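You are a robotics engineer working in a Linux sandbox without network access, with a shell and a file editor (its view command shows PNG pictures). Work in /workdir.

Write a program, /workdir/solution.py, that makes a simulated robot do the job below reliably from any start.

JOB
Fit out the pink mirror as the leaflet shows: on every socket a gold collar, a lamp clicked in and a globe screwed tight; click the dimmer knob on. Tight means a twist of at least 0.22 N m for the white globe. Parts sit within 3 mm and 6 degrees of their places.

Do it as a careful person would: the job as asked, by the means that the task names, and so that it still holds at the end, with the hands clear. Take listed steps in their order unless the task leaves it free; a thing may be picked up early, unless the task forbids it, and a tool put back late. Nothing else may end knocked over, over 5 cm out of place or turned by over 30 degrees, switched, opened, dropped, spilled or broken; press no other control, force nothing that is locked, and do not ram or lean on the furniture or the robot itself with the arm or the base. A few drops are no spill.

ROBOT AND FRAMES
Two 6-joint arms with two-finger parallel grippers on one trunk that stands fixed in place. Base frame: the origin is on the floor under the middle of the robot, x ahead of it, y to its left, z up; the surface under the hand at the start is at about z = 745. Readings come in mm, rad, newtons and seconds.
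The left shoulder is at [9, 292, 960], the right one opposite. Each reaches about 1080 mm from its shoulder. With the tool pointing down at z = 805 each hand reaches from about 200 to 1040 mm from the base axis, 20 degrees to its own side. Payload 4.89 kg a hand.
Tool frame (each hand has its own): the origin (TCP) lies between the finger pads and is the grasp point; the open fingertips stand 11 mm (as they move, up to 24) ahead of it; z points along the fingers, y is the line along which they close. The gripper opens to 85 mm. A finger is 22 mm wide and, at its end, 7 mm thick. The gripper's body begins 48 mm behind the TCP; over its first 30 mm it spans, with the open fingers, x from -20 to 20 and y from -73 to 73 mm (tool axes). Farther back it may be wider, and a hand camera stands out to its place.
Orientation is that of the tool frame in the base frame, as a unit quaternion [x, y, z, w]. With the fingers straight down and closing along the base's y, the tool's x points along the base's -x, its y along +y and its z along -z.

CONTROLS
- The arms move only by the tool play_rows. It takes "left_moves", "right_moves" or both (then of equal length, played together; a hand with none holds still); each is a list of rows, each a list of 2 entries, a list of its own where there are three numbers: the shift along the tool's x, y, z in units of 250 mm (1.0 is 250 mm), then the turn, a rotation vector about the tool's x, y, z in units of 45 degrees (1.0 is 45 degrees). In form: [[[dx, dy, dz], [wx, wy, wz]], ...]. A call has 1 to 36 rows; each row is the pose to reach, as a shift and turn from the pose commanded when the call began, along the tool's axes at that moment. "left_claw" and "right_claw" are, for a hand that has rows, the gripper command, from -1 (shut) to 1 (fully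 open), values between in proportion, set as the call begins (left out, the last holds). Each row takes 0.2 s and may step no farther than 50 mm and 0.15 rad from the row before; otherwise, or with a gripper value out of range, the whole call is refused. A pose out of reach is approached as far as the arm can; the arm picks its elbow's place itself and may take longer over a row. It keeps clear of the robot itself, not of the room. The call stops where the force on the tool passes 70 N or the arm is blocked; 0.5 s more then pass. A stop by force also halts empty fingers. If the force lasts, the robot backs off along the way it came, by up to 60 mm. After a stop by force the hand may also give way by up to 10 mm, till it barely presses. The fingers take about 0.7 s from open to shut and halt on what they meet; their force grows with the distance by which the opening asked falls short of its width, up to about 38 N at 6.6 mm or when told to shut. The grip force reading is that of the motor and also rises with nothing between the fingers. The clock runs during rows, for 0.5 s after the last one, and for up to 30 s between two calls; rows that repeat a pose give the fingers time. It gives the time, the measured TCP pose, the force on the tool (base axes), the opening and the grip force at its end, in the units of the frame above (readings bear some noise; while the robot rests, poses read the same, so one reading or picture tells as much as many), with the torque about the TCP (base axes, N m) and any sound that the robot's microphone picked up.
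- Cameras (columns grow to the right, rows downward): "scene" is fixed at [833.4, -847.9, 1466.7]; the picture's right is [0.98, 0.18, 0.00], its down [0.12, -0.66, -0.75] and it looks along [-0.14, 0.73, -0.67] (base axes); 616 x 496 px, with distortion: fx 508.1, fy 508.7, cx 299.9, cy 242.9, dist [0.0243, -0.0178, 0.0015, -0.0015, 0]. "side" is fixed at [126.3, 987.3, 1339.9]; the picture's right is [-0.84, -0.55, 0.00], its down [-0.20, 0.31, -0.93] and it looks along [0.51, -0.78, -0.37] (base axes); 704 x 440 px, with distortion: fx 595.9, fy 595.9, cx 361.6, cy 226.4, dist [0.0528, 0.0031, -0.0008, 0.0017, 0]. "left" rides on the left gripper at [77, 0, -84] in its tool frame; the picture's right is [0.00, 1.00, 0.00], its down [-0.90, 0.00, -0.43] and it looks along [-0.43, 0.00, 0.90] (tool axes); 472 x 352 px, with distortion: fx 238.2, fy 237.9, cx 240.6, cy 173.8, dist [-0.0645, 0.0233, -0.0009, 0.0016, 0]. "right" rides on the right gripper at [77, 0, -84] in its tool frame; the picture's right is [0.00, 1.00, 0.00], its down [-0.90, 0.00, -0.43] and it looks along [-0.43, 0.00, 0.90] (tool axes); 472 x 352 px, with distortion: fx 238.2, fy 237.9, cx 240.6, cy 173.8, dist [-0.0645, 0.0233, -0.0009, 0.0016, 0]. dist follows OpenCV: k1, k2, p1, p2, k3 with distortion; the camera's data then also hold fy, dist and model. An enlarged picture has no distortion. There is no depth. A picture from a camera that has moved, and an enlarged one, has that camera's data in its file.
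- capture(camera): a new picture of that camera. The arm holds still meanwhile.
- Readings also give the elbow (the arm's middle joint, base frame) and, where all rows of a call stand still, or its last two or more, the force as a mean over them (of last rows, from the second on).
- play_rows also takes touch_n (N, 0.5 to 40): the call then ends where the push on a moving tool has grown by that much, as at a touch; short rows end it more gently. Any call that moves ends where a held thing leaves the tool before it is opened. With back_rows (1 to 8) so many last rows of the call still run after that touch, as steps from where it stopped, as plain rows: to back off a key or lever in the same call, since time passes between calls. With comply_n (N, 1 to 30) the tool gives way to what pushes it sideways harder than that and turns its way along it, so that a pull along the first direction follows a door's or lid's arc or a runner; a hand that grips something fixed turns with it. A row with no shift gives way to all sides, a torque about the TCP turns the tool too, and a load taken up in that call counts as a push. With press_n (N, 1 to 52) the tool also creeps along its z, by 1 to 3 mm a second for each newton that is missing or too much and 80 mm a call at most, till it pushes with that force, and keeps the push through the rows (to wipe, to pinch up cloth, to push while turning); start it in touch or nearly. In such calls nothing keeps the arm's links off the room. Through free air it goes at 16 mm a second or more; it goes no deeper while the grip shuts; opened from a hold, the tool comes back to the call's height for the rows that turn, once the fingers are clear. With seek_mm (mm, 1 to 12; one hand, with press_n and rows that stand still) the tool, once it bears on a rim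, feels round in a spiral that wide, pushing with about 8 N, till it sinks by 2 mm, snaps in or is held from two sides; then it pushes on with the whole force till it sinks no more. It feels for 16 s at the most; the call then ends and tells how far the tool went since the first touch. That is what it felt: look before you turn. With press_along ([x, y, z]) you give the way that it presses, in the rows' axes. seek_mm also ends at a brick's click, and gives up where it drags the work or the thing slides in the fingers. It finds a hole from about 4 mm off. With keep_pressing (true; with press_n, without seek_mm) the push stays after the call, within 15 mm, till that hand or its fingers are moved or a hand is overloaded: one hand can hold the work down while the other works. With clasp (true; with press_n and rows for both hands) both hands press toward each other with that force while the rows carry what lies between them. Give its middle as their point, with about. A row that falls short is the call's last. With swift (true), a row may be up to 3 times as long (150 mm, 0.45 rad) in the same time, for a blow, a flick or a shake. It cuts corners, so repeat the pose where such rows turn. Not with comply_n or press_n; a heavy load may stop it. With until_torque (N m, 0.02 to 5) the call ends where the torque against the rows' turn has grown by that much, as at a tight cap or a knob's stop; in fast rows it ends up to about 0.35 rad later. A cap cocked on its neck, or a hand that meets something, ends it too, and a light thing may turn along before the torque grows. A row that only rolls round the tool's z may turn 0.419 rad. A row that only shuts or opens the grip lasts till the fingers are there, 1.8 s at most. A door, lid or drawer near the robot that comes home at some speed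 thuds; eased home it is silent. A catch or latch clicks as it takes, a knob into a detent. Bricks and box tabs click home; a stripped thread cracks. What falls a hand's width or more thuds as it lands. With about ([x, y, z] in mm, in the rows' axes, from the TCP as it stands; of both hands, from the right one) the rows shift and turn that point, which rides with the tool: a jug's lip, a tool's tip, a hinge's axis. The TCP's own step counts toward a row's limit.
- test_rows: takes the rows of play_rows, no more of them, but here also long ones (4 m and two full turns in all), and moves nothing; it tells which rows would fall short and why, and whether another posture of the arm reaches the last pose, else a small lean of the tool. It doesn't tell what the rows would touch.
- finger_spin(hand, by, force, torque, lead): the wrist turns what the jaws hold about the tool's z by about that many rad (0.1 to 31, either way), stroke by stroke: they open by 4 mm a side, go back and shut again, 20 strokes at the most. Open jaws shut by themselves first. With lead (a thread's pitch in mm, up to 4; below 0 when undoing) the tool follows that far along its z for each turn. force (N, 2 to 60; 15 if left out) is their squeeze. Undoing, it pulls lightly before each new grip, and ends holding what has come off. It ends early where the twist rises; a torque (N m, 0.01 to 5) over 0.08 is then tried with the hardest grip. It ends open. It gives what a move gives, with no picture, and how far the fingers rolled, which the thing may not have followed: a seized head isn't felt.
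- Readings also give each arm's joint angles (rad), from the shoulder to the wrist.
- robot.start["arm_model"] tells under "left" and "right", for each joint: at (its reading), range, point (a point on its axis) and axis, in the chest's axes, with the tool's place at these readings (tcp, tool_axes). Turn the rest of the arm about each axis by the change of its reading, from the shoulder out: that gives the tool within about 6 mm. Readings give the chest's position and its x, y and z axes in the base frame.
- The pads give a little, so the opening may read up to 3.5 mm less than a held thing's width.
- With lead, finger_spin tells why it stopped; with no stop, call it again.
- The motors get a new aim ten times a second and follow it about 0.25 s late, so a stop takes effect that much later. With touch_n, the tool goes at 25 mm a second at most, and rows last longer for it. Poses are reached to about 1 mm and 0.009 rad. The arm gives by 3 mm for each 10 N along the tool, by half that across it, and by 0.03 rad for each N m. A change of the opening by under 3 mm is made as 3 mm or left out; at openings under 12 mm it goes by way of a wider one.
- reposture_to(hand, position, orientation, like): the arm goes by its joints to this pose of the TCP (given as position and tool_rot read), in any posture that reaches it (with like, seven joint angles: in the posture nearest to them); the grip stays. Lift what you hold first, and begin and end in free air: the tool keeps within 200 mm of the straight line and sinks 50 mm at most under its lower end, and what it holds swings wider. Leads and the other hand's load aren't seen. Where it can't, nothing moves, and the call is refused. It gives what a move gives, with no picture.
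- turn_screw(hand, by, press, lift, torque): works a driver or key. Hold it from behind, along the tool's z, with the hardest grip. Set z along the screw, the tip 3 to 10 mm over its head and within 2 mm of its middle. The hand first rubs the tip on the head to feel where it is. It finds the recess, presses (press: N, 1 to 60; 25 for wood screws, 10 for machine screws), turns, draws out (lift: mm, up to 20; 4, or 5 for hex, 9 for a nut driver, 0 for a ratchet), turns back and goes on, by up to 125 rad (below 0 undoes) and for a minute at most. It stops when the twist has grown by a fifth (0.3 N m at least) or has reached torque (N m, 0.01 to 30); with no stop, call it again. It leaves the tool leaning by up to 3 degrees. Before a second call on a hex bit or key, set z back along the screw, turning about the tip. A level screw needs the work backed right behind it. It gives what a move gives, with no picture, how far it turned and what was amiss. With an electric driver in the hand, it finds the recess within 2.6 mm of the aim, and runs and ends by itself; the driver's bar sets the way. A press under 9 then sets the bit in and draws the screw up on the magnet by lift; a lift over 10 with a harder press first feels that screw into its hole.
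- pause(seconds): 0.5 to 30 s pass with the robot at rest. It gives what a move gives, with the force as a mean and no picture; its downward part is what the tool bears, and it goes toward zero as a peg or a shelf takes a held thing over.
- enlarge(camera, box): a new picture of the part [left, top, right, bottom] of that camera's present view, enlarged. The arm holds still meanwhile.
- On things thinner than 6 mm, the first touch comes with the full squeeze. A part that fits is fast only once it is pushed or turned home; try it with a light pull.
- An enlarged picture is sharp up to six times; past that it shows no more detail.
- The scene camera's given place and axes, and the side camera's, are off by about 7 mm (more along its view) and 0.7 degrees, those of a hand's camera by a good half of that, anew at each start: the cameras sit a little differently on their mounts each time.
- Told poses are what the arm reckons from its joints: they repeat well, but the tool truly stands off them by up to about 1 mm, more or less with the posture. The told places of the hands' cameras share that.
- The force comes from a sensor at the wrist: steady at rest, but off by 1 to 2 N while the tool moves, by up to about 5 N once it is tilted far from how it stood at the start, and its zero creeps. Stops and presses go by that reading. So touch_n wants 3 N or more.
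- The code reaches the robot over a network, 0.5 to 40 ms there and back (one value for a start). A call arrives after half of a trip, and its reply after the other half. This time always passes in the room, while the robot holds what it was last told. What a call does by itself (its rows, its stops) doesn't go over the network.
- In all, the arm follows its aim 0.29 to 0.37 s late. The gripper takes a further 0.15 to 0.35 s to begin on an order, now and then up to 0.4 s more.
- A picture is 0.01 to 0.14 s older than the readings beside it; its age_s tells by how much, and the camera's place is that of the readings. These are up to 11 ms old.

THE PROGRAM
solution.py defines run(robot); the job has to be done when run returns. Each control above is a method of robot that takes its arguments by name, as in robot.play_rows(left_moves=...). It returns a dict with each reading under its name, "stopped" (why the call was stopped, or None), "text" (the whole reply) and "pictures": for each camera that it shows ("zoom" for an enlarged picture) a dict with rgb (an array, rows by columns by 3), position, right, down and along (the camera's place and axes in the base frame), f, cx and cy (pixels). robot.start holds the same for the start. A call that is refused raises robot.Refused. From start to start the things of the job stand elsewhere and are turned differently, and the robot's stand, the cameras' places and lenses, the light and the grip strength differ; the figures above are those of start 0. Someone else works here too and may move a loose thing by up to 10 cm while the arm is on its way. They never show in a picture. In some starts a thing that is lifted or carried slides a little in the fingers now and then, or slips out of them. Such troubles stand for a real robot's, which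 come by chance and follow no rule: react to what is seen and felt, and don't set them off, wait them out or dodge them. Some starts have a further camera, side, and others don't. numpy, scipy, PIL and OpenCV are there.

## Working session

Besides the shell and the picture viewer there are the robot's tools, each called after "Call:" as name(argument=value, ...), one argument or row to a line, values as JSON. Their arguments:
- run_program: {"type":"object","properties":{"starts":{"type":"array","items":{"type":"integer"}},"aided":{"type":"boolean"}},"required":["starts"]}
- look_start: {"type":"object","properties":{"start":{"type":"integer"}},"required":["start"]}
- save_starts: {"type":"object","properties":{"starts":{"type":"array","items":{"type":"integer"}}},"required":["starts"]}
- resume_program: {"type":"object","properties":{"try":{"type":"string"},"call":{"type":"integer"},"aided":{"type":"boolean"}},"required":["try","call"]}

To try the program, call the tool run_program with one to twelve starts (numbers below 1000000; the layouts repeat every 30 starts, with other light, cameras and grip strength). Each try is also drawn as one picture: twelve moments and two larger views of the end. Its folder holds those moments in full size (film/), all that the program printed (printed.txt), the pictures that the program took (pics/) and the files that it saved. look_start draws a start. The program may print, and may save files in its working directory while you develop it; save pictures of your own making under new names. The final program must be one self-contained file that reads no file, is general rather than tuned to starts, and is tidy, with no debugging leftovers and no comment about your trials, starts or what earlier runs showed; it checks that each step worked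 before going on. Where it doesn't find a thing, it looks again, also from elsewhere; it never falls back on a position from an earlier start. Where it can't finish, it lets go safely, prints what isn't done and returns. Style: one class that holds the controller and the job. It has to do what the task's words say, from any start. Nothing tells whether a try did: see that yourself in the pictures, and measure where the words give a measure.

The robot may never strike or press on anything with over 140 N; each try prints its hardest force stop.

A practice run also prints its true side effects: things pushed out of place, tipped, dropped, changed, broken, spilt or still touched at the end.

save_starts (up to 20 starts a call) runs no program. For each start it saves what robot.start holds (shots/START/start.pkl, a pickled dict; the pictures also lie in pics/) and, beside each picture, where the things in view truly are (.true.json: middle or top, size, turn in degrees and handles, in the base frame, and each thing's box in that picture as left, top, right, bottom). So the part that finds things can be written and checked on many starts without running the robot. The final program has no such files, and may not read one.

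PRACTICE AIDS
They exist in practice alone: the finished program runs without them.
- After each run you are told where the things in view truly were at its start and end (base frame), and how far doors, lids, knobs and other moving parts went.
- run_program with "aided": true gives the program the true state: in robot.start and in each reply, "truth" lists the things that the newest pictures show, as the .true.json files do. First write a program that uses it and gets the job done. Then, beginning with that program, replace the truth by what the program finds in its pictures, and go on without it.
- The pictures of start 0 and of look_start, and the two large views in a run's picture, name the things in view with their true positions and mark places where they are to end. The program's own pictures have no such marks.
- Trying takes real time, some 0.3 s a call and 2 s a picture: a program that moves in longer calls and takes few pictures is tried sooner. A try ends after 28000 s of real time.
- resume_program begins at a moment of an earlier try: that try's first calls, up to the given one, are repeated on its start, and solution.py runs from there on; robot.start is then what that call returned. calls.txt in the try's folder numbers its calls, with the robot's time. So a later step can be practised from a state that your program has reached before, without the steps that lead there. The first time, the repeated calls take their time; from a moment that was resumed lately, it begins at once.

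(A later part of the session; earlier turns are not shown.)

```bash
cd /workdir && cat src/b_job.py
```

```text
def heard(reply, *sounds):
    return any(sound in reply["text"].partition("heard")[2] for sound in sounds)


class MirrorFitter:
    """Drives both arms through the job. A step that goes wrong raises RuntimeError."""

    def __init__(self, robot):
        self.robot = robot
        self.now = dict(robot.start)  # the newest readings
        self.arms = {hand: self.read_arm(hand) for hand in HANDS}
        self.aim = {hand: self.pose(hand) for hand in HANDS}  # the commanded poses
        self.held = {hand: None for hand in HANDS}  # each held part's pose in its tool's axes
        self.level = 745.0 - TABLE  # the top of the mat, until it has been felt
        self.mat = self.mirror = None
        self.things = []  # what lies loose on the table
        self.fitted = {kind: set() for kind in PLACES}
        self.unsure = {kind: set() for kind in PLACES}  # fitted, but not known to be fast
        self.nudges = []  # from where and which way things have been pushed
        self.searches = self.mishaps = self.pulls = 0

    # ------------------------------------------------------------ arms

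    def read_arm(self, hand):
        """The arm's joints in the base frame, and its camera's place and lens."""
        told, picture = self.now["arm_model"][hand], self.now["pictures"][hand]
        chest = Record(p=np.array(self.now["chest position"]), R=np.array(self.now["chest axes"]).T)
        tool = Record(p=np.array(told["tcp"]), R=np.array(told["tool_axes"]).T)
        camera = place_camera(picture, np.zeros(6))
        return Record(rest=np.array(told["at"]), limits=np.array(told["range"]),
                      pivots=placed(chest, np.array(told["point"])),
                      axes=np.array(told["axis"]) @ chest.R.T, tool=compose(chest, tool),
                      sense=np.sign(np.dot(told["axis"][6], told["tool_axes"][2])),
                      camera=relative(self.pose(hand), Record(p=camera.eye, R=camera.axes)),
                      lens=camera, mount=np.zeros(6), white=table_colour(picture))

    def call(self, control, **arguments):
        reply = getattr(self.robot, control)(**arguments)
        self.now.update(reply)
        if heard(reply, "pop"):
            self.unsure["lamp"] |= self.fitted["lamp"] - self.fitted["globe"]
        return reply

    def pose(self, hand):
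        return Record(p=np.array(self.now[hand + "_position"], float),
                      R=Rotation.from_quat(self.now[hand + "_tool_rot"]).as_matrix())

    def width(self, hand):
        return self.now[hand + "_width"]

    def foot(self, hand):
        return self.arms[hand].pivots[0]

    def outward(self, hand, point):
        """The level direction from the arm's foot to a point."""
        return unit((point - self.foot(hand)) * [1, 1, 0])

    def joints(self, hand, p, R):
        """The joint angles for a pose of the TCP, or None if it lies out of reach."""
        arm, foot = self.arms[hand], self.foot(hand)
        change = np.zeros(7)
        change[0] = arm.axes[0, 2] * (bearing(p - foot) - bearing(arm.tool.p - foot))
        for _ in range(25):
            link, axes, pivots = Record(p=np.zeros(3), R=np.eye(3)), [], []
            for axis, pivot, turn in zip(arm.axes, arm.pivots, rot(arm.axes * change[:, None])):
                axes.append(link.R @ axis)
                pivots.append(placed(link, pivot))
                link = compose(link, Record(p=pivot - turn @ pivot, R=turn))
            tool, axes = compose(link, arm.tool), np.array(axes[:6])
            error = np.r_[(p - tool.p) / 300, R[:, 2] - tool.R[:, 2]]
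            if np.linalg.norm(error) < 2e-3:
                q = arm.rest + change
                q[6] = wrapped(q[6] + rotvec(tool.R.T @ R)[2] * arm.sense, 2 * np.pi)
                room = np.minimum(q - arm.limits[:, 0], arm.limits[:, 1] - q)
                return q if q[3] > 0.17 and room.min() >= 0 and room[6] > 0.06 else None
            jacobian = np.hstack([np.cross(axes, tool.p - pivots[:6]) / 300,
                                  np.cross(axes, tool.R[:, 2])])
            step = np.linalg.solve(jacobian @ jacobian.T + 1e-3 * np.eye(6), jacobian @ error)
            change[:6] += step / max(1, 2 * np.abs(step).max())
        return None

    def reaches(self, hand, p, R):
        return self.joints(hand, p, R) is not None

    def nearest(self, hand, p, R):
        """This pose, drawn toward the arm's foot as far as its reach and the leaflet demand."""
        for back in (0, 4, 8, 14, 20, 26, 33, 42, 60, 90, 130, 170, 210, 260):
            pose = Record(p=p - self.outward(hand, p) * back, R=R)
            blocked = self.mat and self.in_leaflet(placed(pose, hand_outline(0, 0)), 10).any()
            if not blocked and self.reaches(hand, pose.p, R):
                return pose
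        return Record(p=p, R=R)

    def downward(self, hand, point, yaw=0.0):
        """Fingers down, with the camera toward the arm's foot or turned from there by yaw."""
        return frame(-UP, -spin(yaw) @ self.outward(hand, point))

    def play(self, hand, poses, opening=None, **options):
        """Send the tool through these poses, one row each, and return the last reply."""
        if opening is not None:
            options[hand + "_claw"] = float(np.clip(opening / 42.5 - 1, -1, 1))
        while poses:
            rows, turned, last = [], 0.0, self.aim[hand]
            for pose in poses[:36]:
                turned += np.linalg.norm(rotvec(last.R.T @ pose.R))
                if turned > 3.05:  # a row can't tell more than half a turn
                    break
                row, last = relative(self.aim[hand], pose), pose
                rows.append([(row.p / 250).tolist(), (rotvec(row.R) * 4 / np.pi).tolist()])
            reply = self.call("play_rows", **{hand + "_moves": rows}, **options)
            poses, self.aim[hand] = poses[len(rows):], last
            if reply["stopped"]:
                self.aim[hand] = self.pose(hand)
                break
        return reply

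    def move(self, hand, *goals, opening=None, rest=0, **options):
        """Go through free air in straight legs, rolling the way that the wrist allows."""
        off = relative(self.aim[hand], self.pose(hand))
        if np.linalg.norm(off.p) > 3 or np.linalg.norm(rotvec(off.R)) > 0.02:
            self.aim[hand] = self.pose(hand)
        last, wrist, poses = self.aim[hand], self.now[hand + "_joint angles"][6], []
        sense = self.arms[hand].sense
        for goal in goals:
            shift, tilt = goal.p - last.p, swing(last.R[:, 2], goal.R[:, 2])
            roll = rotvec((rot(tilt) @ last.R).T @ goal.R)[2]
            q = self.joints(hand, goal.p, goal.R)
            if q is not None:
                roll += 2 * np.pi * round((sense * (q[6] - wrist) - roll) / (2 * np.pi))
                wrist = q[6]
            turn = np.hypot(roll, np.linalg.norm(tilt))
            count = int(max(np.linalg.norm(shift) / 48, turn / 0.145)) + 1
            poses += [Record(p=last.p + shift * u, R=rot(tilt * u) @ last.R @ spin(roll * u))
                      for u in np.arange(1, count + 1) / count]
            last = goal
        reply = self.play(hand, poses + poses[-1:] * rest, opening, **options)
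        if reply["stopped"]:
            raise RuntimeError(f"the {hand} hand was stopped: {reply['stopped']}")
        if np.linalg.norm(self.pose(hand).p - last.p) > 15:
            raise RuntimeError(f"the {hand} hand fell short of its goal")

    def settle(self, hand, *goals, **options):
        """Go to a pose, then take out the error that the arm is left with if that is large."""
        self.move(hand, *goals, rest=2, **options)
        error = relative(self.pose(hand), goals[-1])
        if np.linalg.norm(error.p) > 1 or np.linalg.norm(rotvec(error.R)) > 0.015:
            self.play(hand, [compose(self.aim[hand], error)] * 2)

    def slide(self, hand, shift, step=15.0, **options):
        """Shift the tool in a straight line, in rows of at most this step."""
        count = int(np.linalg.norm(shift) / step) + 1
        poses = [shifted(self.aim[hand], shift * k / count) for k in range(1, count + 1)]
        return self.play(hand, poses, **options)

    def feel(self, hand, goal, step=5.0):
        """Take the TCP gently toward a point, and tell whether it touched something on the way."""
        return bool(self.slide(hand, goal - self.pose(hand).p, step, touch_n=5)["stopped"])

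    def set_grip(self, hand, opening):
        self.play(hand, [self.aim[hand]], opening)

    def route(self, hand, goal):
        """Way points to a pose: up, across clear of the leaflet, and down."""
        here, height = self.aim[hand], self.level + TRAVEL
        ends = [shifted(end, UP * max(0, height - end.p[2])) for end in (here, goal)]
        camera_path = np.linspace(ends[0].p, ends[1].p, 12) + UP * 60
        if self.mat and self.in_leaflet(camera_path, 115).any():
            beyond = [max(0, relative(self.mat, end).p[0] - self.mat.half[0]) for end in ends]
            ends[1:1] = [shifted(end, -self.mat.R[:, 0] * by) for end, by in zip(ends, beyond)]
        points, last = [], here
        for end in [self.nearest(hand, end.p, end.R) for end in ends]:
            if np.linalg.norm(end.p - last.p) > 1 and np.linalg.norm(end.p - goal.p) > 1:
                points.append(end)
            last = end
        return points + [goal]

    def park(self, hand):
        aside = np.array([450.0, 740 * SIDE[hand], self.level + TRAVEL + 50])
        if apart(self.aim[hand].p, aside) > 20:
            self.move(hand, *self.route(hand, Record(p=aside, R=self.downward(hand, aside))))

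    def travel(self, hand, goal, opening=None, rest=0):
        """Take one hand to a pose, with the other one out of its way."""
        self.park(OTHER[hand])
        self.move(hand, *self.route(hand, goal), opening=opening, rest=rest)

    # ------------------------------------------------------------ looking

    def look(self, hand, point=None, half=None):
        """A view from the hand's camera of half mm to either side of a point, or of everything."""
        arm = self.arms[hand]
        size = np.array(arm.lens.picture["rgb"].shape[1::-1])
        box = np.r_[0, 0, size]
        if point is not None:
            camera = compose(self.pose(hand), arm.camera)
            local = (point - camera.p) @ camera.R
            scale = arm.lens.focus / local[2]
            span = size * np.clip(half * scale / size[0], 1 / 12, 1 / 2)
            middle = np.clip(local[:2] * scale + arm.lens.centre, span, size - span)
            box = np.r_[middle - span, middle + span]
        reply = self.robot.enlarge(camera=hand, box=[int(round(edge)) for edge in box])
        view = develop(place_camera(reply["pictures"]["zoom"], arm.mount), arm.white)
        other = self.pose(OTHER[hand])
        nearer = np.sign((view.eye - other.p) @ other.R[:, 1])
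        for owner, side in ((hand, 1), (hand, -1), (OTHER[hand], nearer)):
            mask_out(view, placed(self.pose(owner), finger_corners(self.width(owner), side)))
        return view

    def look_down(self, hand, point, height, half, yaw=0.0, aside=0.0, back=0.0):
        """Bring the camera to a height over a point and view it."""
        R = self.downward(hand, point, yaw)
        eye = point + R @ [0.21 * height + back, aside, -height]
        self.travel(hand, self.nearest(hand, eye - R @ self.arms[hand].camera.p, R),
                    None if self.held[hand] else 85, rest=2)
        return self.look(hand, point, half)

    def variation(self):
        """A turn that changes with each mishap, so that a second look differs from the first."""
        return (0.0, 0.5, -0.5)[self.mishaps % 3]

    # ------------------------------------------------------------ the mat and the mirror

    def floor(self, points, margin=0.0):
        """The height of the table, the mat or the mirror's face under the points."""
        return self.level + np.where(within(points, self.mirror, margin), FACE,
                                     np.where(within(points, self.mat, margin), 0, TABLE))

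    def in_leaflet(self, points, margin=0.0):
        """Whether the points lie in or behind the leaflet that leans at the back of the mat."""
        local = (points - self.mat.p) @ self.mat.R
        depth = local[..., 0] - self.mat.half[0] - 8 + margin
        return (((depth > 0.5 * (local[..., 2] - TABLE)) & (np.abs(local[..., 1]) < 208 + margin))
                | (depth > 190))

    def post(self, place):
        return Record(p=placed(self.mirror, POSTS[place]), R=self.mirror.R)

    def seat(self, kind, point):
        """The pose of a part that is home on the post at this point."""
        return Record(p=at_height(point, self.level + HOME[kind]), R=self.mirror.R)

    def fixtures(self):
        """Points on each of the posts and the parts that have been fitted to them."""
        posts = [self.post(place).p for place in range(len(POSTS))]
        return ([top + STUMP for top in posts[:6]] + [posts[6] + 0.3 * STUMP]
                + [placed(self.seat(kind, posts[place]), SKINS[kind])
                   for kind, places in self.fitted.items() for place in places])

    def find_mat(self, views):
        """Lay a rectangle round the large blue patches of the table."""
        step = 2.0
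        ground = lattice(np.arange(250, 1150, step), np.arange(-750, 750, step), self.level)
        blue = ndimage.binary_opening(mosaic(views, ground, "blue") > 0.4, iterations=2)
        labels, count = ndimage.label(blue)
        sizes = np.bincount(labels[blue], minlength=count + 1)
        if sizes.sum() * step ** 2 < 40000:
            raise RuntimeError("the mat is not in view")
        points = ground[sizes[labels] > 0.15 * sizes.max()][:, :2].astype(np.float32)
        centre, sides, degrees = cv2.minAreaRect(points)
        yaw = np.radians(degrees) + (np.pi / 2 if sides[0] > sides[1] else 0)
        self.mat = Record(p=np.r_[centre, self.level], R=spin(wrapped(yaw, np.pi)),
                          half=np.sort(sides) / 2 + step / 2)

    def find_mirror(self, views):
        """Match the pink frame over the whole mat, then fit the edge of the glass."""
        step, half = 4.0, np.array([112.5, 145.0])
        ground = self.mat.p + lattice(np.arange(-440, 360, step), np.arange(-480, 480, step))
        pink = mosaic(views, ground + UP * FACE, "pink") * ~self.in_leaflet(ground)
        patch, matches = square(50 * step, 101), []
        for yaw in turns(90):
            body = Record(p=np.zeros(3), R=spin(yaw), half=half)
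            glass = Record(p=body.R[:, 0] * 21, R=body.R, half=np.array([81, 84]))
            band = within(patch, body) & ~within(patch, glass)
            template = (1.7 * band - 0.7 * within(patch, body, 25)).astype(np.float32)
            match = cv2.matchTemplate(pink, template, cv2.TM_CCORR)
            row, column = np.unravel_index(match.argmax(), match.shape)
            matches.append(Record(p=ground[row + 50, column + 50], R=body.R,
                                  quality=match.max() / band.sum()))
        best = max(matches, key=lambda each: each.quality)
        if best.quality < 0.35:
            raise RuntimeError("the mirror is not in view")
        tried = scatter(best, square(7, 3), np.outer([-0.04, 0, 0.04], UP))
        seen = fit(GLASS, views, *tried, (8, 4, 2), FLAT)
        self.mirror = Record(p=seen.p, R=seen.R, half=half)

    def relocate_mirror(self, hand):
        self.find_mirror([self.look_down(hand, self.mirror.p + UP * FACE, 300, 300, aside=aside)
                          for aside in (-50, 50)])
        self.things = [thing for thing in self.things if not within(thing.core, self.mirror)]

    def get_bearings(self):
        """Find the mat and the mirror from high over the front of the table."""
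        for x, lean in ((430, 0.26), (520, 0.1), (380, 0.4)):
            R, views = frame([np.sin(lean), 0, -np.cos(lean)], BACK), []
            for hand in HANDS:
                high = np.array([x, 230 * SIDE[hand], self.level + 330])
                self.move(hand, Record(p=high, R=R), opening=85)
            for hand in HANDS:
                self.arms[hand].white = table_colour(self.look(hand).picture)
                views.append(self.look(hand))
            try:
                self.find_mat(views)
                self.find_mirror(views)
                return views
            except RuntimeError as trouble:
                print(f"Looking again: {trouble}")
        raise RuntimeError("the mirror was not found")

    def touch_level(self, hand, place):
        """Learn the mat's height, as this arm reckons it, by a touch on the top of a socket."""
        top = self.post(place).p
        self.travel(hand, Record(p=top + UP * (fingertip(0) + 18), R=self.downward(hand, top)), 0)
        touched = self.feel(hand, top + UP * (fingertip(0) - 14), 3)
        level = self.pose(hand).p[2] - fingertip(0) - SOCKET_TOP
        self.move(hand, shifted(self.aim[hand], UP * 30))
        if not touched or abs(level - self.level) > 8:
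            raise RuntimeError("the socket was not felt where it was seen")
        self.level = self.mat.p[2] = self.mirror.p[2] = level

    def remounted(self, hand, view):
        """The view with its camera placed by the newest estimate of the mount."""
        return altered(view, **vars(place_camera(view.picture, self.arms[hand].mount)))

    def adjust_camera(self, hand, views, doubt):
        """Find the camera's mount and the mirror's place that best explain views of sockets."""
        arm, sightings = self.arms[hand], []
        for place, view in views:
            view = self.remounted(hand, view)
            seen = fit(SOCKET, [view], *scatter(self.post(place), square(doubt, 7)),
                       (doubt / 3, doubt / 6, doubt / 12), FLAT)
            if seen.quality > 0.25:
                sightings.append((place, view.picture, project(view, seen.p)))
        if len(sightings) < 7:
            raise RuntimeError("too few sockets were seen")

        def mirror_for(x):
            return altered(self.mirror, p=self.mirror.p + np.r_[x[6:8], 0],
                           R=spin(x[8]) @ self.mirror.R)

        def misses(x):
            errors = []
            for place, picture, pixel in sightings:
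                view, top = place_camera(picture, x[:6]), placed(mirror_for(x), POSTS[place])
                scale = np.linalg.norm(top - view.eye) / view.focus
                errors.append((project(view, top) - pixel) * scale)
            return np.r_[np.ravel(errors), x[:3] / 30, x[3:6] * 15]

        found = least_squares(misses, np.r_[arm.mount, 0, 0, 0], loss="soft_l1", f_scale=0.3,
                              x_scale=[1, 1, 1, 0.005, 0.005, 0.005, 1, 1, 0.005])
        if np.median(np.abs(found.fun)) > 0.5:
            raise RuntimeError("the views of the sockets disagree")
        arm.mount, self.mirror = found.x[:6], mirror_for(found.x)

    def calibrate(self, hand):
        """Work out how the camera sits on its mount from views of the sockets at several turns."""
        arm, views = self.arms[hand], []
        places = sorted(range(6), key=lambda place: apart(self.post(place).p, self.foot(hand)))[:4]
        middle = np.mean([self.post(place).p for place in places[:2]], 0)
        for yaw, height in ((-1.7, 106), (0, 196), (0, 106), (1.7, 106)):
            R = self.downward(hand, middle, yaw + self.variation())
            self.travel(hand, self.nearest(hand, middle + R @ [-10, 0, -height], R), 85, rest=3)
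            camera = compose(self.pose(hand), arm.camera)
            for place in places:
                local = relative(camera, self.post(place)).p
                if abs(local[0]) < 0.8 * local[2] and -0.6 < local[1] / local[2] < 0.3:
                    views.append((place, self.look(hand, self.post(place).p, 35)))
        self.adjust_camera(hand, views, 12)
        self.touch_level(hand, places[0])
        self.adjust_camera(hand, views, 4)

    def prepare(self):
        """Find the mirror, calibrate both cameras on it and list the loose things."""
        views = self.get_bearings()
        for hand in HANDS:
            self.calibrate(hand)
        self.find_mat([self.remounted(hand, view) for hand, view in zip(HANDS, views)])
        for hand, centre in self.patches():
            self.scan(hand, centre)

    # ------------------------------------------------------------ loose things

    def globe_poses(self, core):
        """The ways in which a globe with its ball here can have its neck's rim on the ground."""
        if core[2] > self.floor(core, 12) + 28.5:
            return [(0, 1, 0)]
        rim = np.array([SHAPES["globe"].core, 15.3])
        floors = self.floor(core + circle(30, 0, 12))
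        heights = core[2] - np.unique(np.linspace(floors.min(), floors.max(), 3))
        tilts = bearing(rim) + np.arccos(np.clip(heights / np.linalg.norm(rim), -1, 1))
        return [(np.degrees(tilt), 60, 0) for tilt in tilts]

    def recognise(self, kind, views, eye, point):
        """The pose that best suits a thing of this kind, seen from an eye in line with a point."""
        shape, floor, reaches = SHAPES[kind], self.floor(point), (5, 3, 1.5, 0.8)

        def on_sight_line(height):
            return eye + (point - eye) * (floor + height - eye[2]) / (point - eye)[2]

        def resting(hold):
            return fit(shape, views, *guesses(shape, shape.poses, on_sight_line), reaches, hold)

        if kind == "holder":
            thing = resting(FLAT)
        elif len(views) == 1:
            thing = resting((0.02, 0.02, 1, 2e4, 2e4, 2))
        elif kind == "globe":
            tried = guesses(BALL, [(0, 1, height) for height in (13, 22, 31)], on_sight_line)
            core = core_of(fit(BALL, views, *tried, reaches), BALL)
            thing = fit(shape, views, *guesses(shape, self.globe_poses(core), lambda height: core),
                        reaches[1:], (0.02, 0.02, 0.02, 3e3, 3e3, 2))
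        else:
            poses = shape.poses + shape.odd_poses
            first = fit(shape, views, *guesses(shape, poses, on_sight_line), reaches)
            core = core_of(first, shape)
            thing = fit(shape, views, *guesses(shape, poses, lambda height: core), reaches[1:])
            if first.quality > thing.quality + 0.03:
                thing = first
            level = resting((0.02, 0.02, 300, 2e4, 2e4, 2))
            if level.quality > max(0.3, thing.quality - (0.07 if kind == "knob" else 0.13)):
                thing = level
            if angle(thing.R[:, 2], UP) < STANDING[kind]:
                thing = altered(thing, p=core_of(thing, shape) - UP * shape.core, R=np.eye(3))
        return altered(thing, kind=kind, core=core_of(thing, shape), failures=0)

    def lies_loose(self, thing, views):
        """Whether a find is well in view and rests where a loose thing can."""
        rim = thing.core + circle(RADIUS[thing.kind], 0, 6)
        gap = placed(thing, SKINS[thing.kind][::7])[:, 2].min() - self.floor(thing.core, 20)
        return (any(shows(view, rim).sum() >= 5 for view in views) and -50 < gap < 28
                and thing.core[2] > self.floor(thing.core, -12) - 1
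                and not self.in_leaflet(thing.core, 5))

    def find_things(self, kind, views, ground, step):
        """The loose things of a kind that the views show over a lattice of the ground."""
        tried, found = [], []
        for view in views:
            for point in spot(kind, view, ground, step):
                if (self.in_leaflet(point, 5)
                        or any(apart(point, old) < 0.7 * RADIUS[kind] for old in tried)):
                    continue
                tried.append(point)
                thing = self.recognise(kind, views, view.eye, point)
                if (thing.quality > 0.3 and closure(SHAPES[kind], views, thing) > 0.55
                        and self.lies_loose(thing, views)):
                    found.append(thing)
        return found

    def take_stock(self, views, centre, half):
        """Bring the list of loose things up to date from some views, and return what they show."""
        step, seen = 2.0, []
        ground = centre * [1, 1, 0] + lattice(*[np.arange(-half, half, step)] * 2)
        ground[..., 2] = ndimage.gaussian_filter(self.floor(ground), 4)
        for body in self.fixtures():
            for view in views:
                mask_out(view, body[::5])
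        found = [thing for kind in SHAPES for thing in self.find_things(kind, views, ground, step)]
        for thing in sorted(found, key=lambda thing: -thing.quality):
            if not any(overlap(thing, other) for other in seen):
                seen.append(thing)
        unseen = []
        for old in self.things:
            same = [thing for thing in seen if overlap(thing, old)]
            for thing in same:
                thing.failures = max(thing.failures, old.failures)
            if not same and (old.kind == "holder" or apart(old.core, centre) > 30):
                unseen.append(old)
        self.things = seen + unseen
        return seen

    def patches(self, shift=0.0):
        """The hands and the middles of the patches in which the table is looked over."""
        back = self.mat.half[0] + shift
        return [(hand, placed(self.mat, np.array([back + x, SIDE[hand] * (y + 1.5 * shift), 0])))
                for hand in HANDS[::-1]
                for y, xs in ((160, (-390, -190, 0)), (460, (0, -190, -390))) for x in xs]

    def scan(self, hand, centre, yaw=0.0):
        self.take_stock([self.look_down(hand, centre, 330, 200, yaw)], centre, 260)

    def loose(self, kind):
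        return [thing for thing in self.things if thing.kind == kind]

    def vacant(self, kind):
        """The places that still lack this kind of part."""
        return [place for place in PLACES[kind] if place not in self.fitted[kind]]

    def search(self, kind, near):
        """Look the table over, outward from a point, until enough parts of a kind are known.

        Each search looks from other places than the one before.
        """
        self.searches += 1
        shift, yaw = ((0, 0.0), (-95, 0.7), (45, -0.7))[self.searches % 3]
        patches = sorted(self.patches(shift), key=lambda patch: apart(patch[1], near))
        for hand, centre in [(nearer_hand(near), at_height(near, self.level))] + patches:
            self.scan(hand, centre, yaw)
            if sum(thing.failures < 3 for thing in self.loose(kind)) >= len(self.vacant(kind)):
                return

    def close_up(self, hand, thing):
        """What lies round a thing, as measured in near views. A slender lamp takes a third view."""
        point = at_height(thing.core, self.floor(thing.core))
        offsets = [(-45, 0), (45, 0)] + [(0, 70)] * (thing.kind == "lamp")
        views = [self.look_down(hand, point, 245, 105, self.variation(), aside, back)
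                 for aside, back in offsets]
        return self.take_stock(views, point, 120)
```

```bash
cd /workdir && cat src/b_work.py | head -420
```

```text
    # ------------------------------------------------------------ planning

    def relief(self, thing, half=130):
        """A function that tells how high all else stands within a margin of points near a thing."""
        ground = thing.core + square(half, 2 * half + 1)
        heights = self.floor(ground).astype(np.float32)
        # A light knock pops a fitted lamp out, so those are given a wide berth.
        clouds = self.fixtures() + [self.post(place).p + STUMP + UP * (LAMP_HEIGHT + 3)
                                    for place in self.fitted["lamp"]]
        for other in self.things:
            if other is not thing:
                clouds.append(placed(other, SKINS[other.kind]))
                if other.kind == "lamp" and other.R[2, 2] > 0.9:
                    clouds.append(other.p + 1.3 * STUMP)  # the holder that it stands in
        cloud = np.vstack(clouds)
        cells = np.rint(cloud[:, :2] - ground[0, 0, :2]).astype(int)
        keep = ((cells >= 0) & (cells <= 2 * half)).all(1)
        np.maximum.at(heights, tuple(cells[keep].T), cloud[keep, 2])

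        def height(points, margin):
            disc = cv2.getStructuringElement(cv2.MORPH_ELLIPSE, (2 * margin + 1,) * 2)
            under = np.clip(np.rint(points[..., :2] - ground[0, 0, :2]).astype(int), 0, 2 * half)
            return cv2.dilate(heights, disc)[under[..., 0], under[..., 1]]

        return height

    def grips(self, thing):
        """Each hand's best grip on a thing for each use, weighed by how near it comes to others."""
        grips, height = ways_to_grip(thing.kind, thing.R[:, 2]), self.relief(thing)
        points = np.array([thing.p + grip.offset + hand_outline(grip.width, grip.opening) @ grip.R.T
                           for grip in grips])
        costs = np.array([grip.cost for grip in grips])
        for margin, penalty in ((-8, 200), (-2, CLASH + 1), (2, 4), (7, 4)):
            costs += penalty * self.in_leaflet(points, margin).any(1)
        for margin, air, penalty, rate in ((1, 0.6, CLASH + 1, 5), (2, 0.9, 4, 0),
                                           (4, 0.9, 1.5, 0)):
            depth = (height(points, margin) + air - points[..., 2]).max(1)
            costs += (depth > 0) * (penalty + rate * depth)
        return [grip for hand in HANDS for grip in self.within_reach(hand, thing, grips, costs)]

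    def within_reach(self, hand, thing, grips, costs):
        """Of these grips on a thing, the cheapest for each use that the hand can get to."""
        outward, best, too_far = self.outward(hand, thing.core), {}, set()
        if apart(thing.core, self.foot(OTHER[hand])) < ELBOW_ROOM or not any(
                self.reaches(hand, thing.core + UP * 60, frame(lean * outward - UP, -outward))
                for lean in (0, 0.7)):
            return []
        costs = costs + 0.3 * np.array([grip.R[:, 0] @ outward for grip in grips])
        for index in np.argsort(costs):
            grip = grips[index]
            if costs[index] > 150 or len(best) == 2:
                break
            if grip.use not in best and grip.R.tobytes() not in too_far:
                p, way = thing.p + grip.offset, grip.R[:, 2] if grip.use == "fit" else -UP
                if self.reaches(hand, p - way * 50, grip.R):
                    best[grip.use] = altered(grip, hand=hand, thing=thing, p=p, way=way,
                                             cost=costs[index])
                else:
                    too_far.add(grip.R.tobytes())
        return list(best.values())

    def serves(self, hand, place):
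        """Whether this hand can work upright on a place of the mirror."""
        above = at_height(self.post(place).p, self.level + CLEAR["globe"] + 43)
        return self.reaches(hand, above, self.downward(hand, above))

    def choose(self, things, places):
        """The best grip on any of these things, with the place that its part is to go to.

        Its place is None if the part must first be set down elsewhere.
        """
        served = {hand: [place for place in places if self.serves(hand, place)] for hand in HANDS}
        options = [grip for thing in things for grip in self.grips(thing)]
        if not options:
            for thing in things:
                thing.failures += 2
            raise RuntimeError(f"no {things[0].kind} can be reached")
        for grip in options:
            grip.fitter = OTHER[grip.hand] if grip.use == "pass" else grip.hand
            grip.place = None
            if grip.use != "shift" and served[grip.fitter]:
                grip.place = max(served[grip.fitter], key=lambda place: (
                    place not in served[OTHER[grip.fitter]], self.post(place).p[0]))

        def cost(grip):
            thing = grip.thing
            if grip.place is None:
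                detour = 20 + 20 * (thing.kind == "lamp" and grip.use == "fit")
            else:
                rivals = sum(other.fitter == grip.fitter and other.place is not None
                             for other in options)
                detour = 0.7 * rivals - 4 * (grip.place not in served[OTHER[grip.fitter]])
            # What lies on the mirror goes first, as does a part that fitted ones would hem in.
            urgent = within(thing.core, self.mirror, 60 * (thing.kind in ("lamp", "globe")))
            return (grip.cost + detour + 12 * thing.failures + 100 * max(0, 0.45 - thing.quality)
                    - 40 * urgent)

        return min(options, key=cost)

    def free_spots(self, near):
        """Level, open spots that both hands reach, the handiest first."""
        grid = lattice(np.arange(-self.mat.half[0] - 100, 60, 10), np.arange(-400, 401, 10))
        spots = placed(self.mat, grid.reshape(-1, 3))
        spots[:, 2] = self.floor(spots, 48)
        good = (spots[:, 2] == self.floor(spots, -32)) & ~within(spots, self.mirror, 60)
        for hand in HANDS:
            distance = apart(spots, self.foot(hand))
            good &= (distance > ELBOW_ROOM + 20) & (distance < 860)
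        room = np.min([apart(spots, thing.core) - RADIUS[thing.kind] for thing in self.things]
                      + [np.full(len(spots), 60.0)], 0)
        cost = apart(spots, near) + 8 * (self.level - spots[:, 2]) + 30 * (60 - room)
        return spots[good][np.argsort(cost[good])]

    # ------------------------------------------------------------ picking up and setting down

    def part(self, hand):
        """The pose of the part in this hand."""
        return compose(self.pose(hand), self.held[hand])

    def tool_for(self, hand, origin, R):
        """The pose of the tool, turned like R, that has the held part's origin at this point."""
        return Record(p=origin - R @ self.held[hand].p, R=R)

    def close_on(self, hand, kind, pose, width):
        """Shut the fingers on a part that has this pose and should be this wide."""
        self.set_grip(hand, 0)
        if abs(self.width(hand) - width) > 4:
            raise RuntimeError(f"the {hand} hand did not get the {kind}")
        part = relative(self.pose(hand), pose)
        self.held[hand] = altered(part, kind=kind, width=self.width(hand))

    def check_hold(self, hand):
        if abs(self.width(hand) - self.held[hand].width) > 4.5:
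            raise RuntimeError(f"the {self.held[hand].kind} is no longer properly held")

    def back_off(self, hand, back=45.0):
        tool = self.aim[hand] = self.pose(hand)
        self.move(hand, self.nearest(hand, tool.p - tool.R[:, 2] * back, tool.R), rest=1)

    def let_go(self, hand, back=45.0):
        """Open a little and back off along the fingers."""
        self.held[hand] = None
        self.set_grip(hand, max(self.width(hand) + 13, 32))
        self.back_off(hand, back)

    def pick(self, grip):
        """Look once more from just over a part, feel down to it, grip it and lift it."""
        hand, thing, shape = grip.hand, grip.thing, UNTINTED[grip.thing.kind]
        self.travel(hand, shifted(grip, -grip.way * 48), grip.opening, rest=2)
        views = [self.look(hand, thing.core, 50)]
        seen = fit(shape, views, *scatter(thing, square(2, 3)), (2, 1, 0.6),
                   (0.02, 0.02, 30, 3000, 3000, 300))
        shift = (core_of(seen, shape) - thing.core) * [1, 1, 0]
        if seen.quality < 0.25 or closure(shape, views, seen) < 0.3 or np.linalg.norm(shift) > 4:
            raise RuntimeError(f"the {thing.kind} is not where it was")
        if self.feel(hand, grip.p + shift):
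            if np.linalg.norm(self.pose(hand).p - grip.p - shift) > 2.5:
                raise RuntimeError(f"the fingers met something beside the {thing.kind}")
            self.slide(hand, -grip.way * 0.6)
        self.close_on(hand, thing.kind, shifted(thing, shift), grip.width)
        part = self.held[hand]
        middle = np.clip((relative(self.pose(hand), grip).p - part.p) @ part.R[:, 2], 0, shape.core)
        part.p[1] = -part.R[1, 2] * (shape.core if shape.ball else middle)  # the pads centre it
        self.things = [other for other in self.things if other is not thing]
        self.move(hand, shifted(self.aim[hand], UP * 45))
        self.check_hold(hand)

    def pushes(self, hand, thing, by):
        """The ways in which shut fingers can push a thing this far, with what each costs."""
        height, body = self.relief(thing), placed(thing, SKINS[thing.kind][::5])
        outward = self.outward(hand, thing.core)
        for way in heading(turns(24)):
            side = np.cross(UP, way)
            R = frame(-UP, side if side @ outward < 0 else -side)
            path = np.outer(np.linspace(0, by + 4, 8), way)[:, None]
            ahead = (body - thing.core)[np.abs((body - thing.core) @ side) < 12] @ way
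            start = thing.core + way * (ahead.min() - 11.5)
            fingers = start + path + hand_outline(0, 0) @ R.T
            start[2] += (height(fingers, 2) + 0.8 - fingers[..., 2]).max()
            bite = body[:, 2].max() - start[2] + fingertip(0)
            if (bite > 3 and (height(body + path[2:], 1) < body[:, 2] + 3).all()
                    and not self.in_leaflet(fingers, 1).any()
                    and self.reaches(hand, start + UP * 40, R)):
                around = thing.core + way * by + circle(RADIUS[thing.kind] + 20, 0, 24)
                crowding = np.mean(height(around, 4) > body[:, 2].min() + 4)
                yield Record(p=start, R=R, way=way, cost=20 * crowding - min(bite, 8)
                             + 0.5 * abs(way @ thing.R[:, 2]) + max(0, way @ outward))

    def nudge(self, hand, thing, by=25.0):
        """Push a hemmed-in part toward open ground, and tell whether an untried way was left."""
        tried = [way for start, way in self.nudges if apart(start, thing.core) < 8]
        pushes = [push for push in self.pushes(hand, thing, by)
                  if all(push.way @ way < 0.85 for way in tried)]
        if not pushes:
            return False
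        push = min(pushes, key=lambda push: push.cost)
        self.nudges.append((thing.core, push.way))
        self.travel(hand, shifted(push, UP * 40), 0)
        if self.feel(hand, push.p):
            self.slide(hand, UP)
        self.slide(hand, push.way * (by + 4), 4, touch_n=15)
        self.move(hand, shifted(self.aim[hand], UP * 45 - push.way * 2))
        thing.p, thing.core, thing.failures = thing.p + push.way * by, thing.core + push.way * by, 0
        return True

    def set_down(self, hand):
        """Lay the held part on a free spot, the way that it would rest."""
        part, spots = self.held[hand], self.free_spots(self.pose(hand).p)
        shape, width = SHAPES[part.kind], round(part.width)
        body = np.vstack([placed(part, SKINS[part.kind]), hand_outline(width, width)])
        for _ in range(3):
            if not len(spots):
                break
            place, R = spots[0], self.downward(hand, spots[0])
            axis = R @ part.R[:, 2]
            lying = unit(axis * [1, 1, 0]) + UP * (0.14 if shape.ball else 0)
            turn = swing(axis, UP if axis[2] > 0.7 else lying)
            R = rot(turn / max(1, np.linalg.norm(turn) / 0.65)) @ R
            goal = at_height(place - R @ core_of(part, shape), place[2] - (body @ R[2]).min())
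            self.travel(hand, Record(p=goal + UP * 45, R=R))
            if self.feel(hand, goal - UP * 25) and self.pose(hand).p[2] < goal[2] + 7:
                laid = self.part(hand)
                self.things.append(altered(laid, kind=part.kind, core=core_of(laid, shape),
                                           quality=0.6, failures=0))
                self.slide(hand, UP * 0.5)
                self.let_go(hand)
                return
            spots = spots[apart(spots, place) > 70]
        raise RuntimeError(f"there is no free spot for the {part.kind}")

    # ------------------------------------------------------------ parts in the hand

    def look_at_held(self, camera, hand):
        kind = self.held[hand].kind
        middle = placed(self.part(hand), UP * (SHAPES[kind].core - 5))
        return self.look(camera, middle, 1.2 * RADIUS[kind] + 24)

    def update_held(self, hand, seen):
        if seen.quality < 0.25:
            raise RuntimeError(f"the {self.held[hand].kind} is not seen in the {hand} hand")
        vars(self.held[hand]).update(vars(relative(self.pose(hand), seen)))

    def gauge(self, hand):
        """Measure the part in a hand with both cameras, and return the other camera's view.

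        The two arms reckon a little differently, so that view is shifted until both agree. Of a
        globe, the ball is found first and then its neck, which may point anywhere.
        """
        kind, part, axes = self.held[hand].kind, self.part(hand), self.pose(hand).R.T
        shape = BALL if kind == "globe" else UNTINTED[kind]
        own, other = (self.look_at_held(camera, hand) for camera in (hand, OTHER[hand]))
        across = unit(np.cross(own.eye - part.p, other.eye - part.p))
        others = [altered(other, eye=other.eye + across * slip) for slip in range(-3, 4)]
        tried = scatter(part, square(4, 3)[..., :2] @ axes[::2],
                        np.outer([0, 0.25, -0.25], axes[1]), shape.core)
        seen, other = max(((fit(shape, [own, view], *tried, (3.5, 2, 1, 0.5)), view)
                           for view in others), key=lambda each: each[0].quality)
        if kind == "globe":
            shift = core_of(seen, shape) - core_of(part, shape)
            fans = [scatter(part, shift, square(*fan).reshape(-1, 3) @ part.R.T, shape.core)
                    for fan in ((0.28, 5), (1.1, 17))]
            slightly, widely = (fit(UNTINTED[kind], [own, other], *fan, (3, 2, 2, 2))
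                                for fan in fans)
            seen = widely if widely.quality > slightly.quality + 0.05 else slightly
        self.update_held(hand, seen)
        return other

    def find_blade(self, hand, view):
        """Measure which way a held lamp's blade faces, and return the roll that shows it end on."""
        lamp, R = self.part(hand), self.pose(hand).R
        tried = scatter(lamp, np.zeros(3), np.outer(turns(18) / 2, lamp.R[:, 2]))
        blade = fit(BLADED_LAMP, [view], *tried, (1.2, 0.7, 0.4, 0.4), (0.3, 0.3, 0.3, 30, 30, 30))
        self.held[hand].R = R.T @ frame(lamp.R[:, 2], blade.R[:, 0])
        return wrapped(bearing((view.eye - blade.p) @ R) - bearing(blade.R[:, 0] @ R), np.pi)

    def gauge_for_fitting(self, hand):
        """Measure a part that is held along its axis.

        A lamp is rolled until its blade shows nearly end on. The cameras then face each other and
        judge depth badly, so that second look serves for the blade alone.
        """
        view, tool, part = self.gauge(hand), self.aim[hand], self.held[hand]
        slant = self.find_blade(hand, view) if part.kind == "lamp" else 0.0
        if abs(slant) > 0.5:
            origin, axis = part.p, part.R[:, 2]
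            way = -np.sign(tool.R[2, 1])  # this takes the camera away from the other hand
            roll = spin(way * (way * slant % np.pi - 0.3))
            self.move(hand, Record(p=tool.p, R=tool.R @ roll), rest=2)
            self.find_blade(hand, self.gauge(hand))
            part.p, part.R = origin, frame(axis, part.R[:, 0])

    def has_slid(self, hand):
        """Measure the part with the hand's own camera, and tell whether it moved in the fingers."""
        kind, part, axes = self.held[hand].kind, self.part(hand), self.pose(hand).R.T
        shape = UNTINTED[kind]
        tilts = [0] if kind in ("lamp", "globe") else [0, 0.15, -0.15, 0.35, -0.35]
        tried = scatter(part, np.outer([0, 3, -3], axes[0]), np.outer(tilts, axes[1]), shape.core)
        seen = fit(shape, [self.look_at_held(hand, hand)], *tried, (3.5, 2, 1, 0.5),
                   (0.02, 0.02, 10 if kind == "lamp" else 0.02, 200, 200, 1e6))
        self.update_held(hand, seen)
        return (np.linalg.norm(axes[::2] @ (seen.p - part.p)) > (5 if kind == "globe" else 2.6)
                or angle(seen.R[:, 2], part.R[:, 2]) > 0.07)

    def meeting(self, side_hand, spread):
        """Where the hands meet, and the two directions, this far apart, in which they point."""
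        point = np.array([max(420, self.mirror.p[0] - 175), 0, self.level + 135])
        lean = SIDE[side_hand] * spread / 2
        return point, *(np.array([0, way * np.sin(lean), -np.cos(lean)]) for way in (-1, 1))

    def show(self, hand):
        """Hold a part that is gripped along its axis up to the other hand's camera."""
        viewer = OTHER[hand]
        point, toward, across = self.meeting(viewer, np.pi / 2)
        self.travel(hand, self.tool_for(hand, point, frame(across, BACK) @ spin(self.variation())))
        viewpoint = Record(p=point - toward * 55, R=frame(toward, across))
        self.move(viewer, *self.route(viewer, viewpoint), opening=85, rest=3)
        self.check_hold(hand)
        self.gauge_for_fitting(hand)

    def hand_over(self, giver):
        """Let the other hand take the part from its top, along its axis."""
        taker, part = OTHER[giver], self.held[giver]
        width, depth, opening = {"lamp": (13.5, 37.3, 30), "globe": (44, 40, 62),
                                 "knob": (25, 33, 40)}[part.kind]
        point, toward, across = self.meeting(giver, angle(UP, -part.R[:, 2]))
        offered = frame(toward, across) @ frame(UP, -part.R[:, 2]).T
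        self.travel(giver, self.tool_for(giver, point, offered))
        self.check_hold(giver)
        standby = Record(p=point - across * (depth + 55), R=frame(across, BACK))
        self.move(taker, *self.route(taker, standby), opening=opening, rest=3)
        self.check_hold(giver)
        self.gauge(giver)
        if part.kind != "globe":  # the taker's fingertips must stop short of the giver's
            corners = np.array([(x, 0, z) for x in (-11, 11)
                                for z in (fingertip(part.width), part.p[2] - 22)])
            depth = max(depth, ((corners - part.p) @ part.R[:, 2]).max() + 1.5 + fingertip(width))
        seen = self.part(giver)
        if (not 1.3 < angle(UP, -part.R[:, 2]) < 2.3 or depth > 44
                or angle(-seen.R[:, 2], across) > 0.45):
            raise RuntimeError(f"the {part.kind} lies badly in the {giver} hand")
        grasp = Record(p=placed(seen, UP * depth), R=frame(-seen.R[:, 2], BACK))
        self.settle(taker, grasp, touch_n=8)
        self.close_on(taker, part.kind, seen, width)
        self.held[giver] = None
        self.set_grip(giver, part.width + 20)
        self.move(giver, shifted(self.aim[giver], -toward * (45 if part.kind == "globe" else 30)),
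                  opening=85, rest=2)
        self.check_hold(taker)
        self.gauge_for_fitting(taker)

    # ------------------------------------------------------------ fitting

    def upright(self, hand, R):
        """The turn of the tool next to R with the held part upright and a blade along its slot."""
        part = self.held[hand]
        R = rot(swing(R @ part.R[:, 2], UP)) @ R
        if part.kind == "lamp":
            R = spin(wrapped(bearing(self.mirror.R[:, 1]) - bearing(R @ part.R[:, 0]), np.pi)) @ R
        return R

    def hover(self, hand, place, shape, rise=0.0):
        """Go over a place and return the middle of the shape that stands this high over its top."""
        for _ in range(2):
            post = shifted(self.post(place), UP * rise)
            R = self.downward(hand, post.p, 1.3 * (shape is LAMP_ON_SOCKET) + self.variation())
            if self.held[hand]:
                R = frame(-UP, self.upright(hand, R)[:, 0])
            above = at_height(post.p, self.level + TRAVEL) - R[:, 0] * 20
            self.travel(hand, self.nearest(hand, above, R), rest=2)
            view = self.look(hand, core_of(post, shape), 36)
            seen = fit(shape, [view], *scatter(post, square(4, 5)), (1.5, 0.8, 0.4), FLAT)
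            if seen.quality > 0.3 and apart(seen.p, post.p) < 7:
                self.mirror.p = self.mirror.p + (seen.p - post.p) * [0.5, 0.5, 0]
                return seen.p
            self.relocate_mirror(hand)
            if not self.serves(hand, place):
                break
        raise RuntimeError("the place on the mirror was not found")

    def line_up(self, hand, place):
        """Bring the held part upright to just over its place, and return the middle of that."""
        part = self.held[hand]
        target = {"globe": LAMP_ON_SOCKET, "knob": SHAFT}.get(part.kind, SOCKET)
        for last in (False, False, True):
            middle = self.hover(hand, place, target)
            self.check_hold(hand)
            if not self.has_slid(hand) or part.kind in ("collar", "knob") or last:
                break
            self.show(hand)
        if angle(part.R[:, 2], -UP) > 0.45:
            raise RuntimeError(f"the {part.kind} has tipped in the fingers")
        R = self.upright(hand, self.aim[hand].R)
        goal = self.tool_for(hand, at_height(middle, self.level + CLEAR[part.kind]), R)
        self.settle(hand, self.nearest(hand, goal.p + UP * 8, R), goal)
        return middle

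    def short_of_home(self, hand):
        return self.part(hand).p[2] - self.level - HOME[self.held[hand].kind]

    def lower(self, hand, step):
        """Let the held part down until it touches, and return how far it is then from home."""
        self.feel(hand, self.pose(hand).p - UP * (self.short_of_home(hand) + 3), step)
        return self.short_of_home(hand)

    def press(self, hand, force, **options):
        """Push the held part straight down, ease off again, and tell whether it clicked."""
        R = self.aim[hand].R
        reply = self.play(hand, [self.aim[hand]] * 12, press_n=force,
                          press_along=(-UP @ R).tolist(), **options)
        give = max(0, reply[hand + "_wrist_force"][2]) / 4.0
        self.aim[hand] = Record(p=self.pose(hand).p - UP * give, R=R)
        self.slide(hand, UP * give)
        return heard(reply, "snap", "click")

    def is_on(self, hand, kind, middle):
        """Whether the camera sees a part at home on the place with this middle."""
        shape, home = SHAPES[kind], self.seat(kind, middle)
        view = self.look(hand, core_of(home, shape), RADIUS[kind] + 25)
        seen = fit(shape, [view], *scatter(home, square(2, 3)), (2, 1, 0.6), FLAT)
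```

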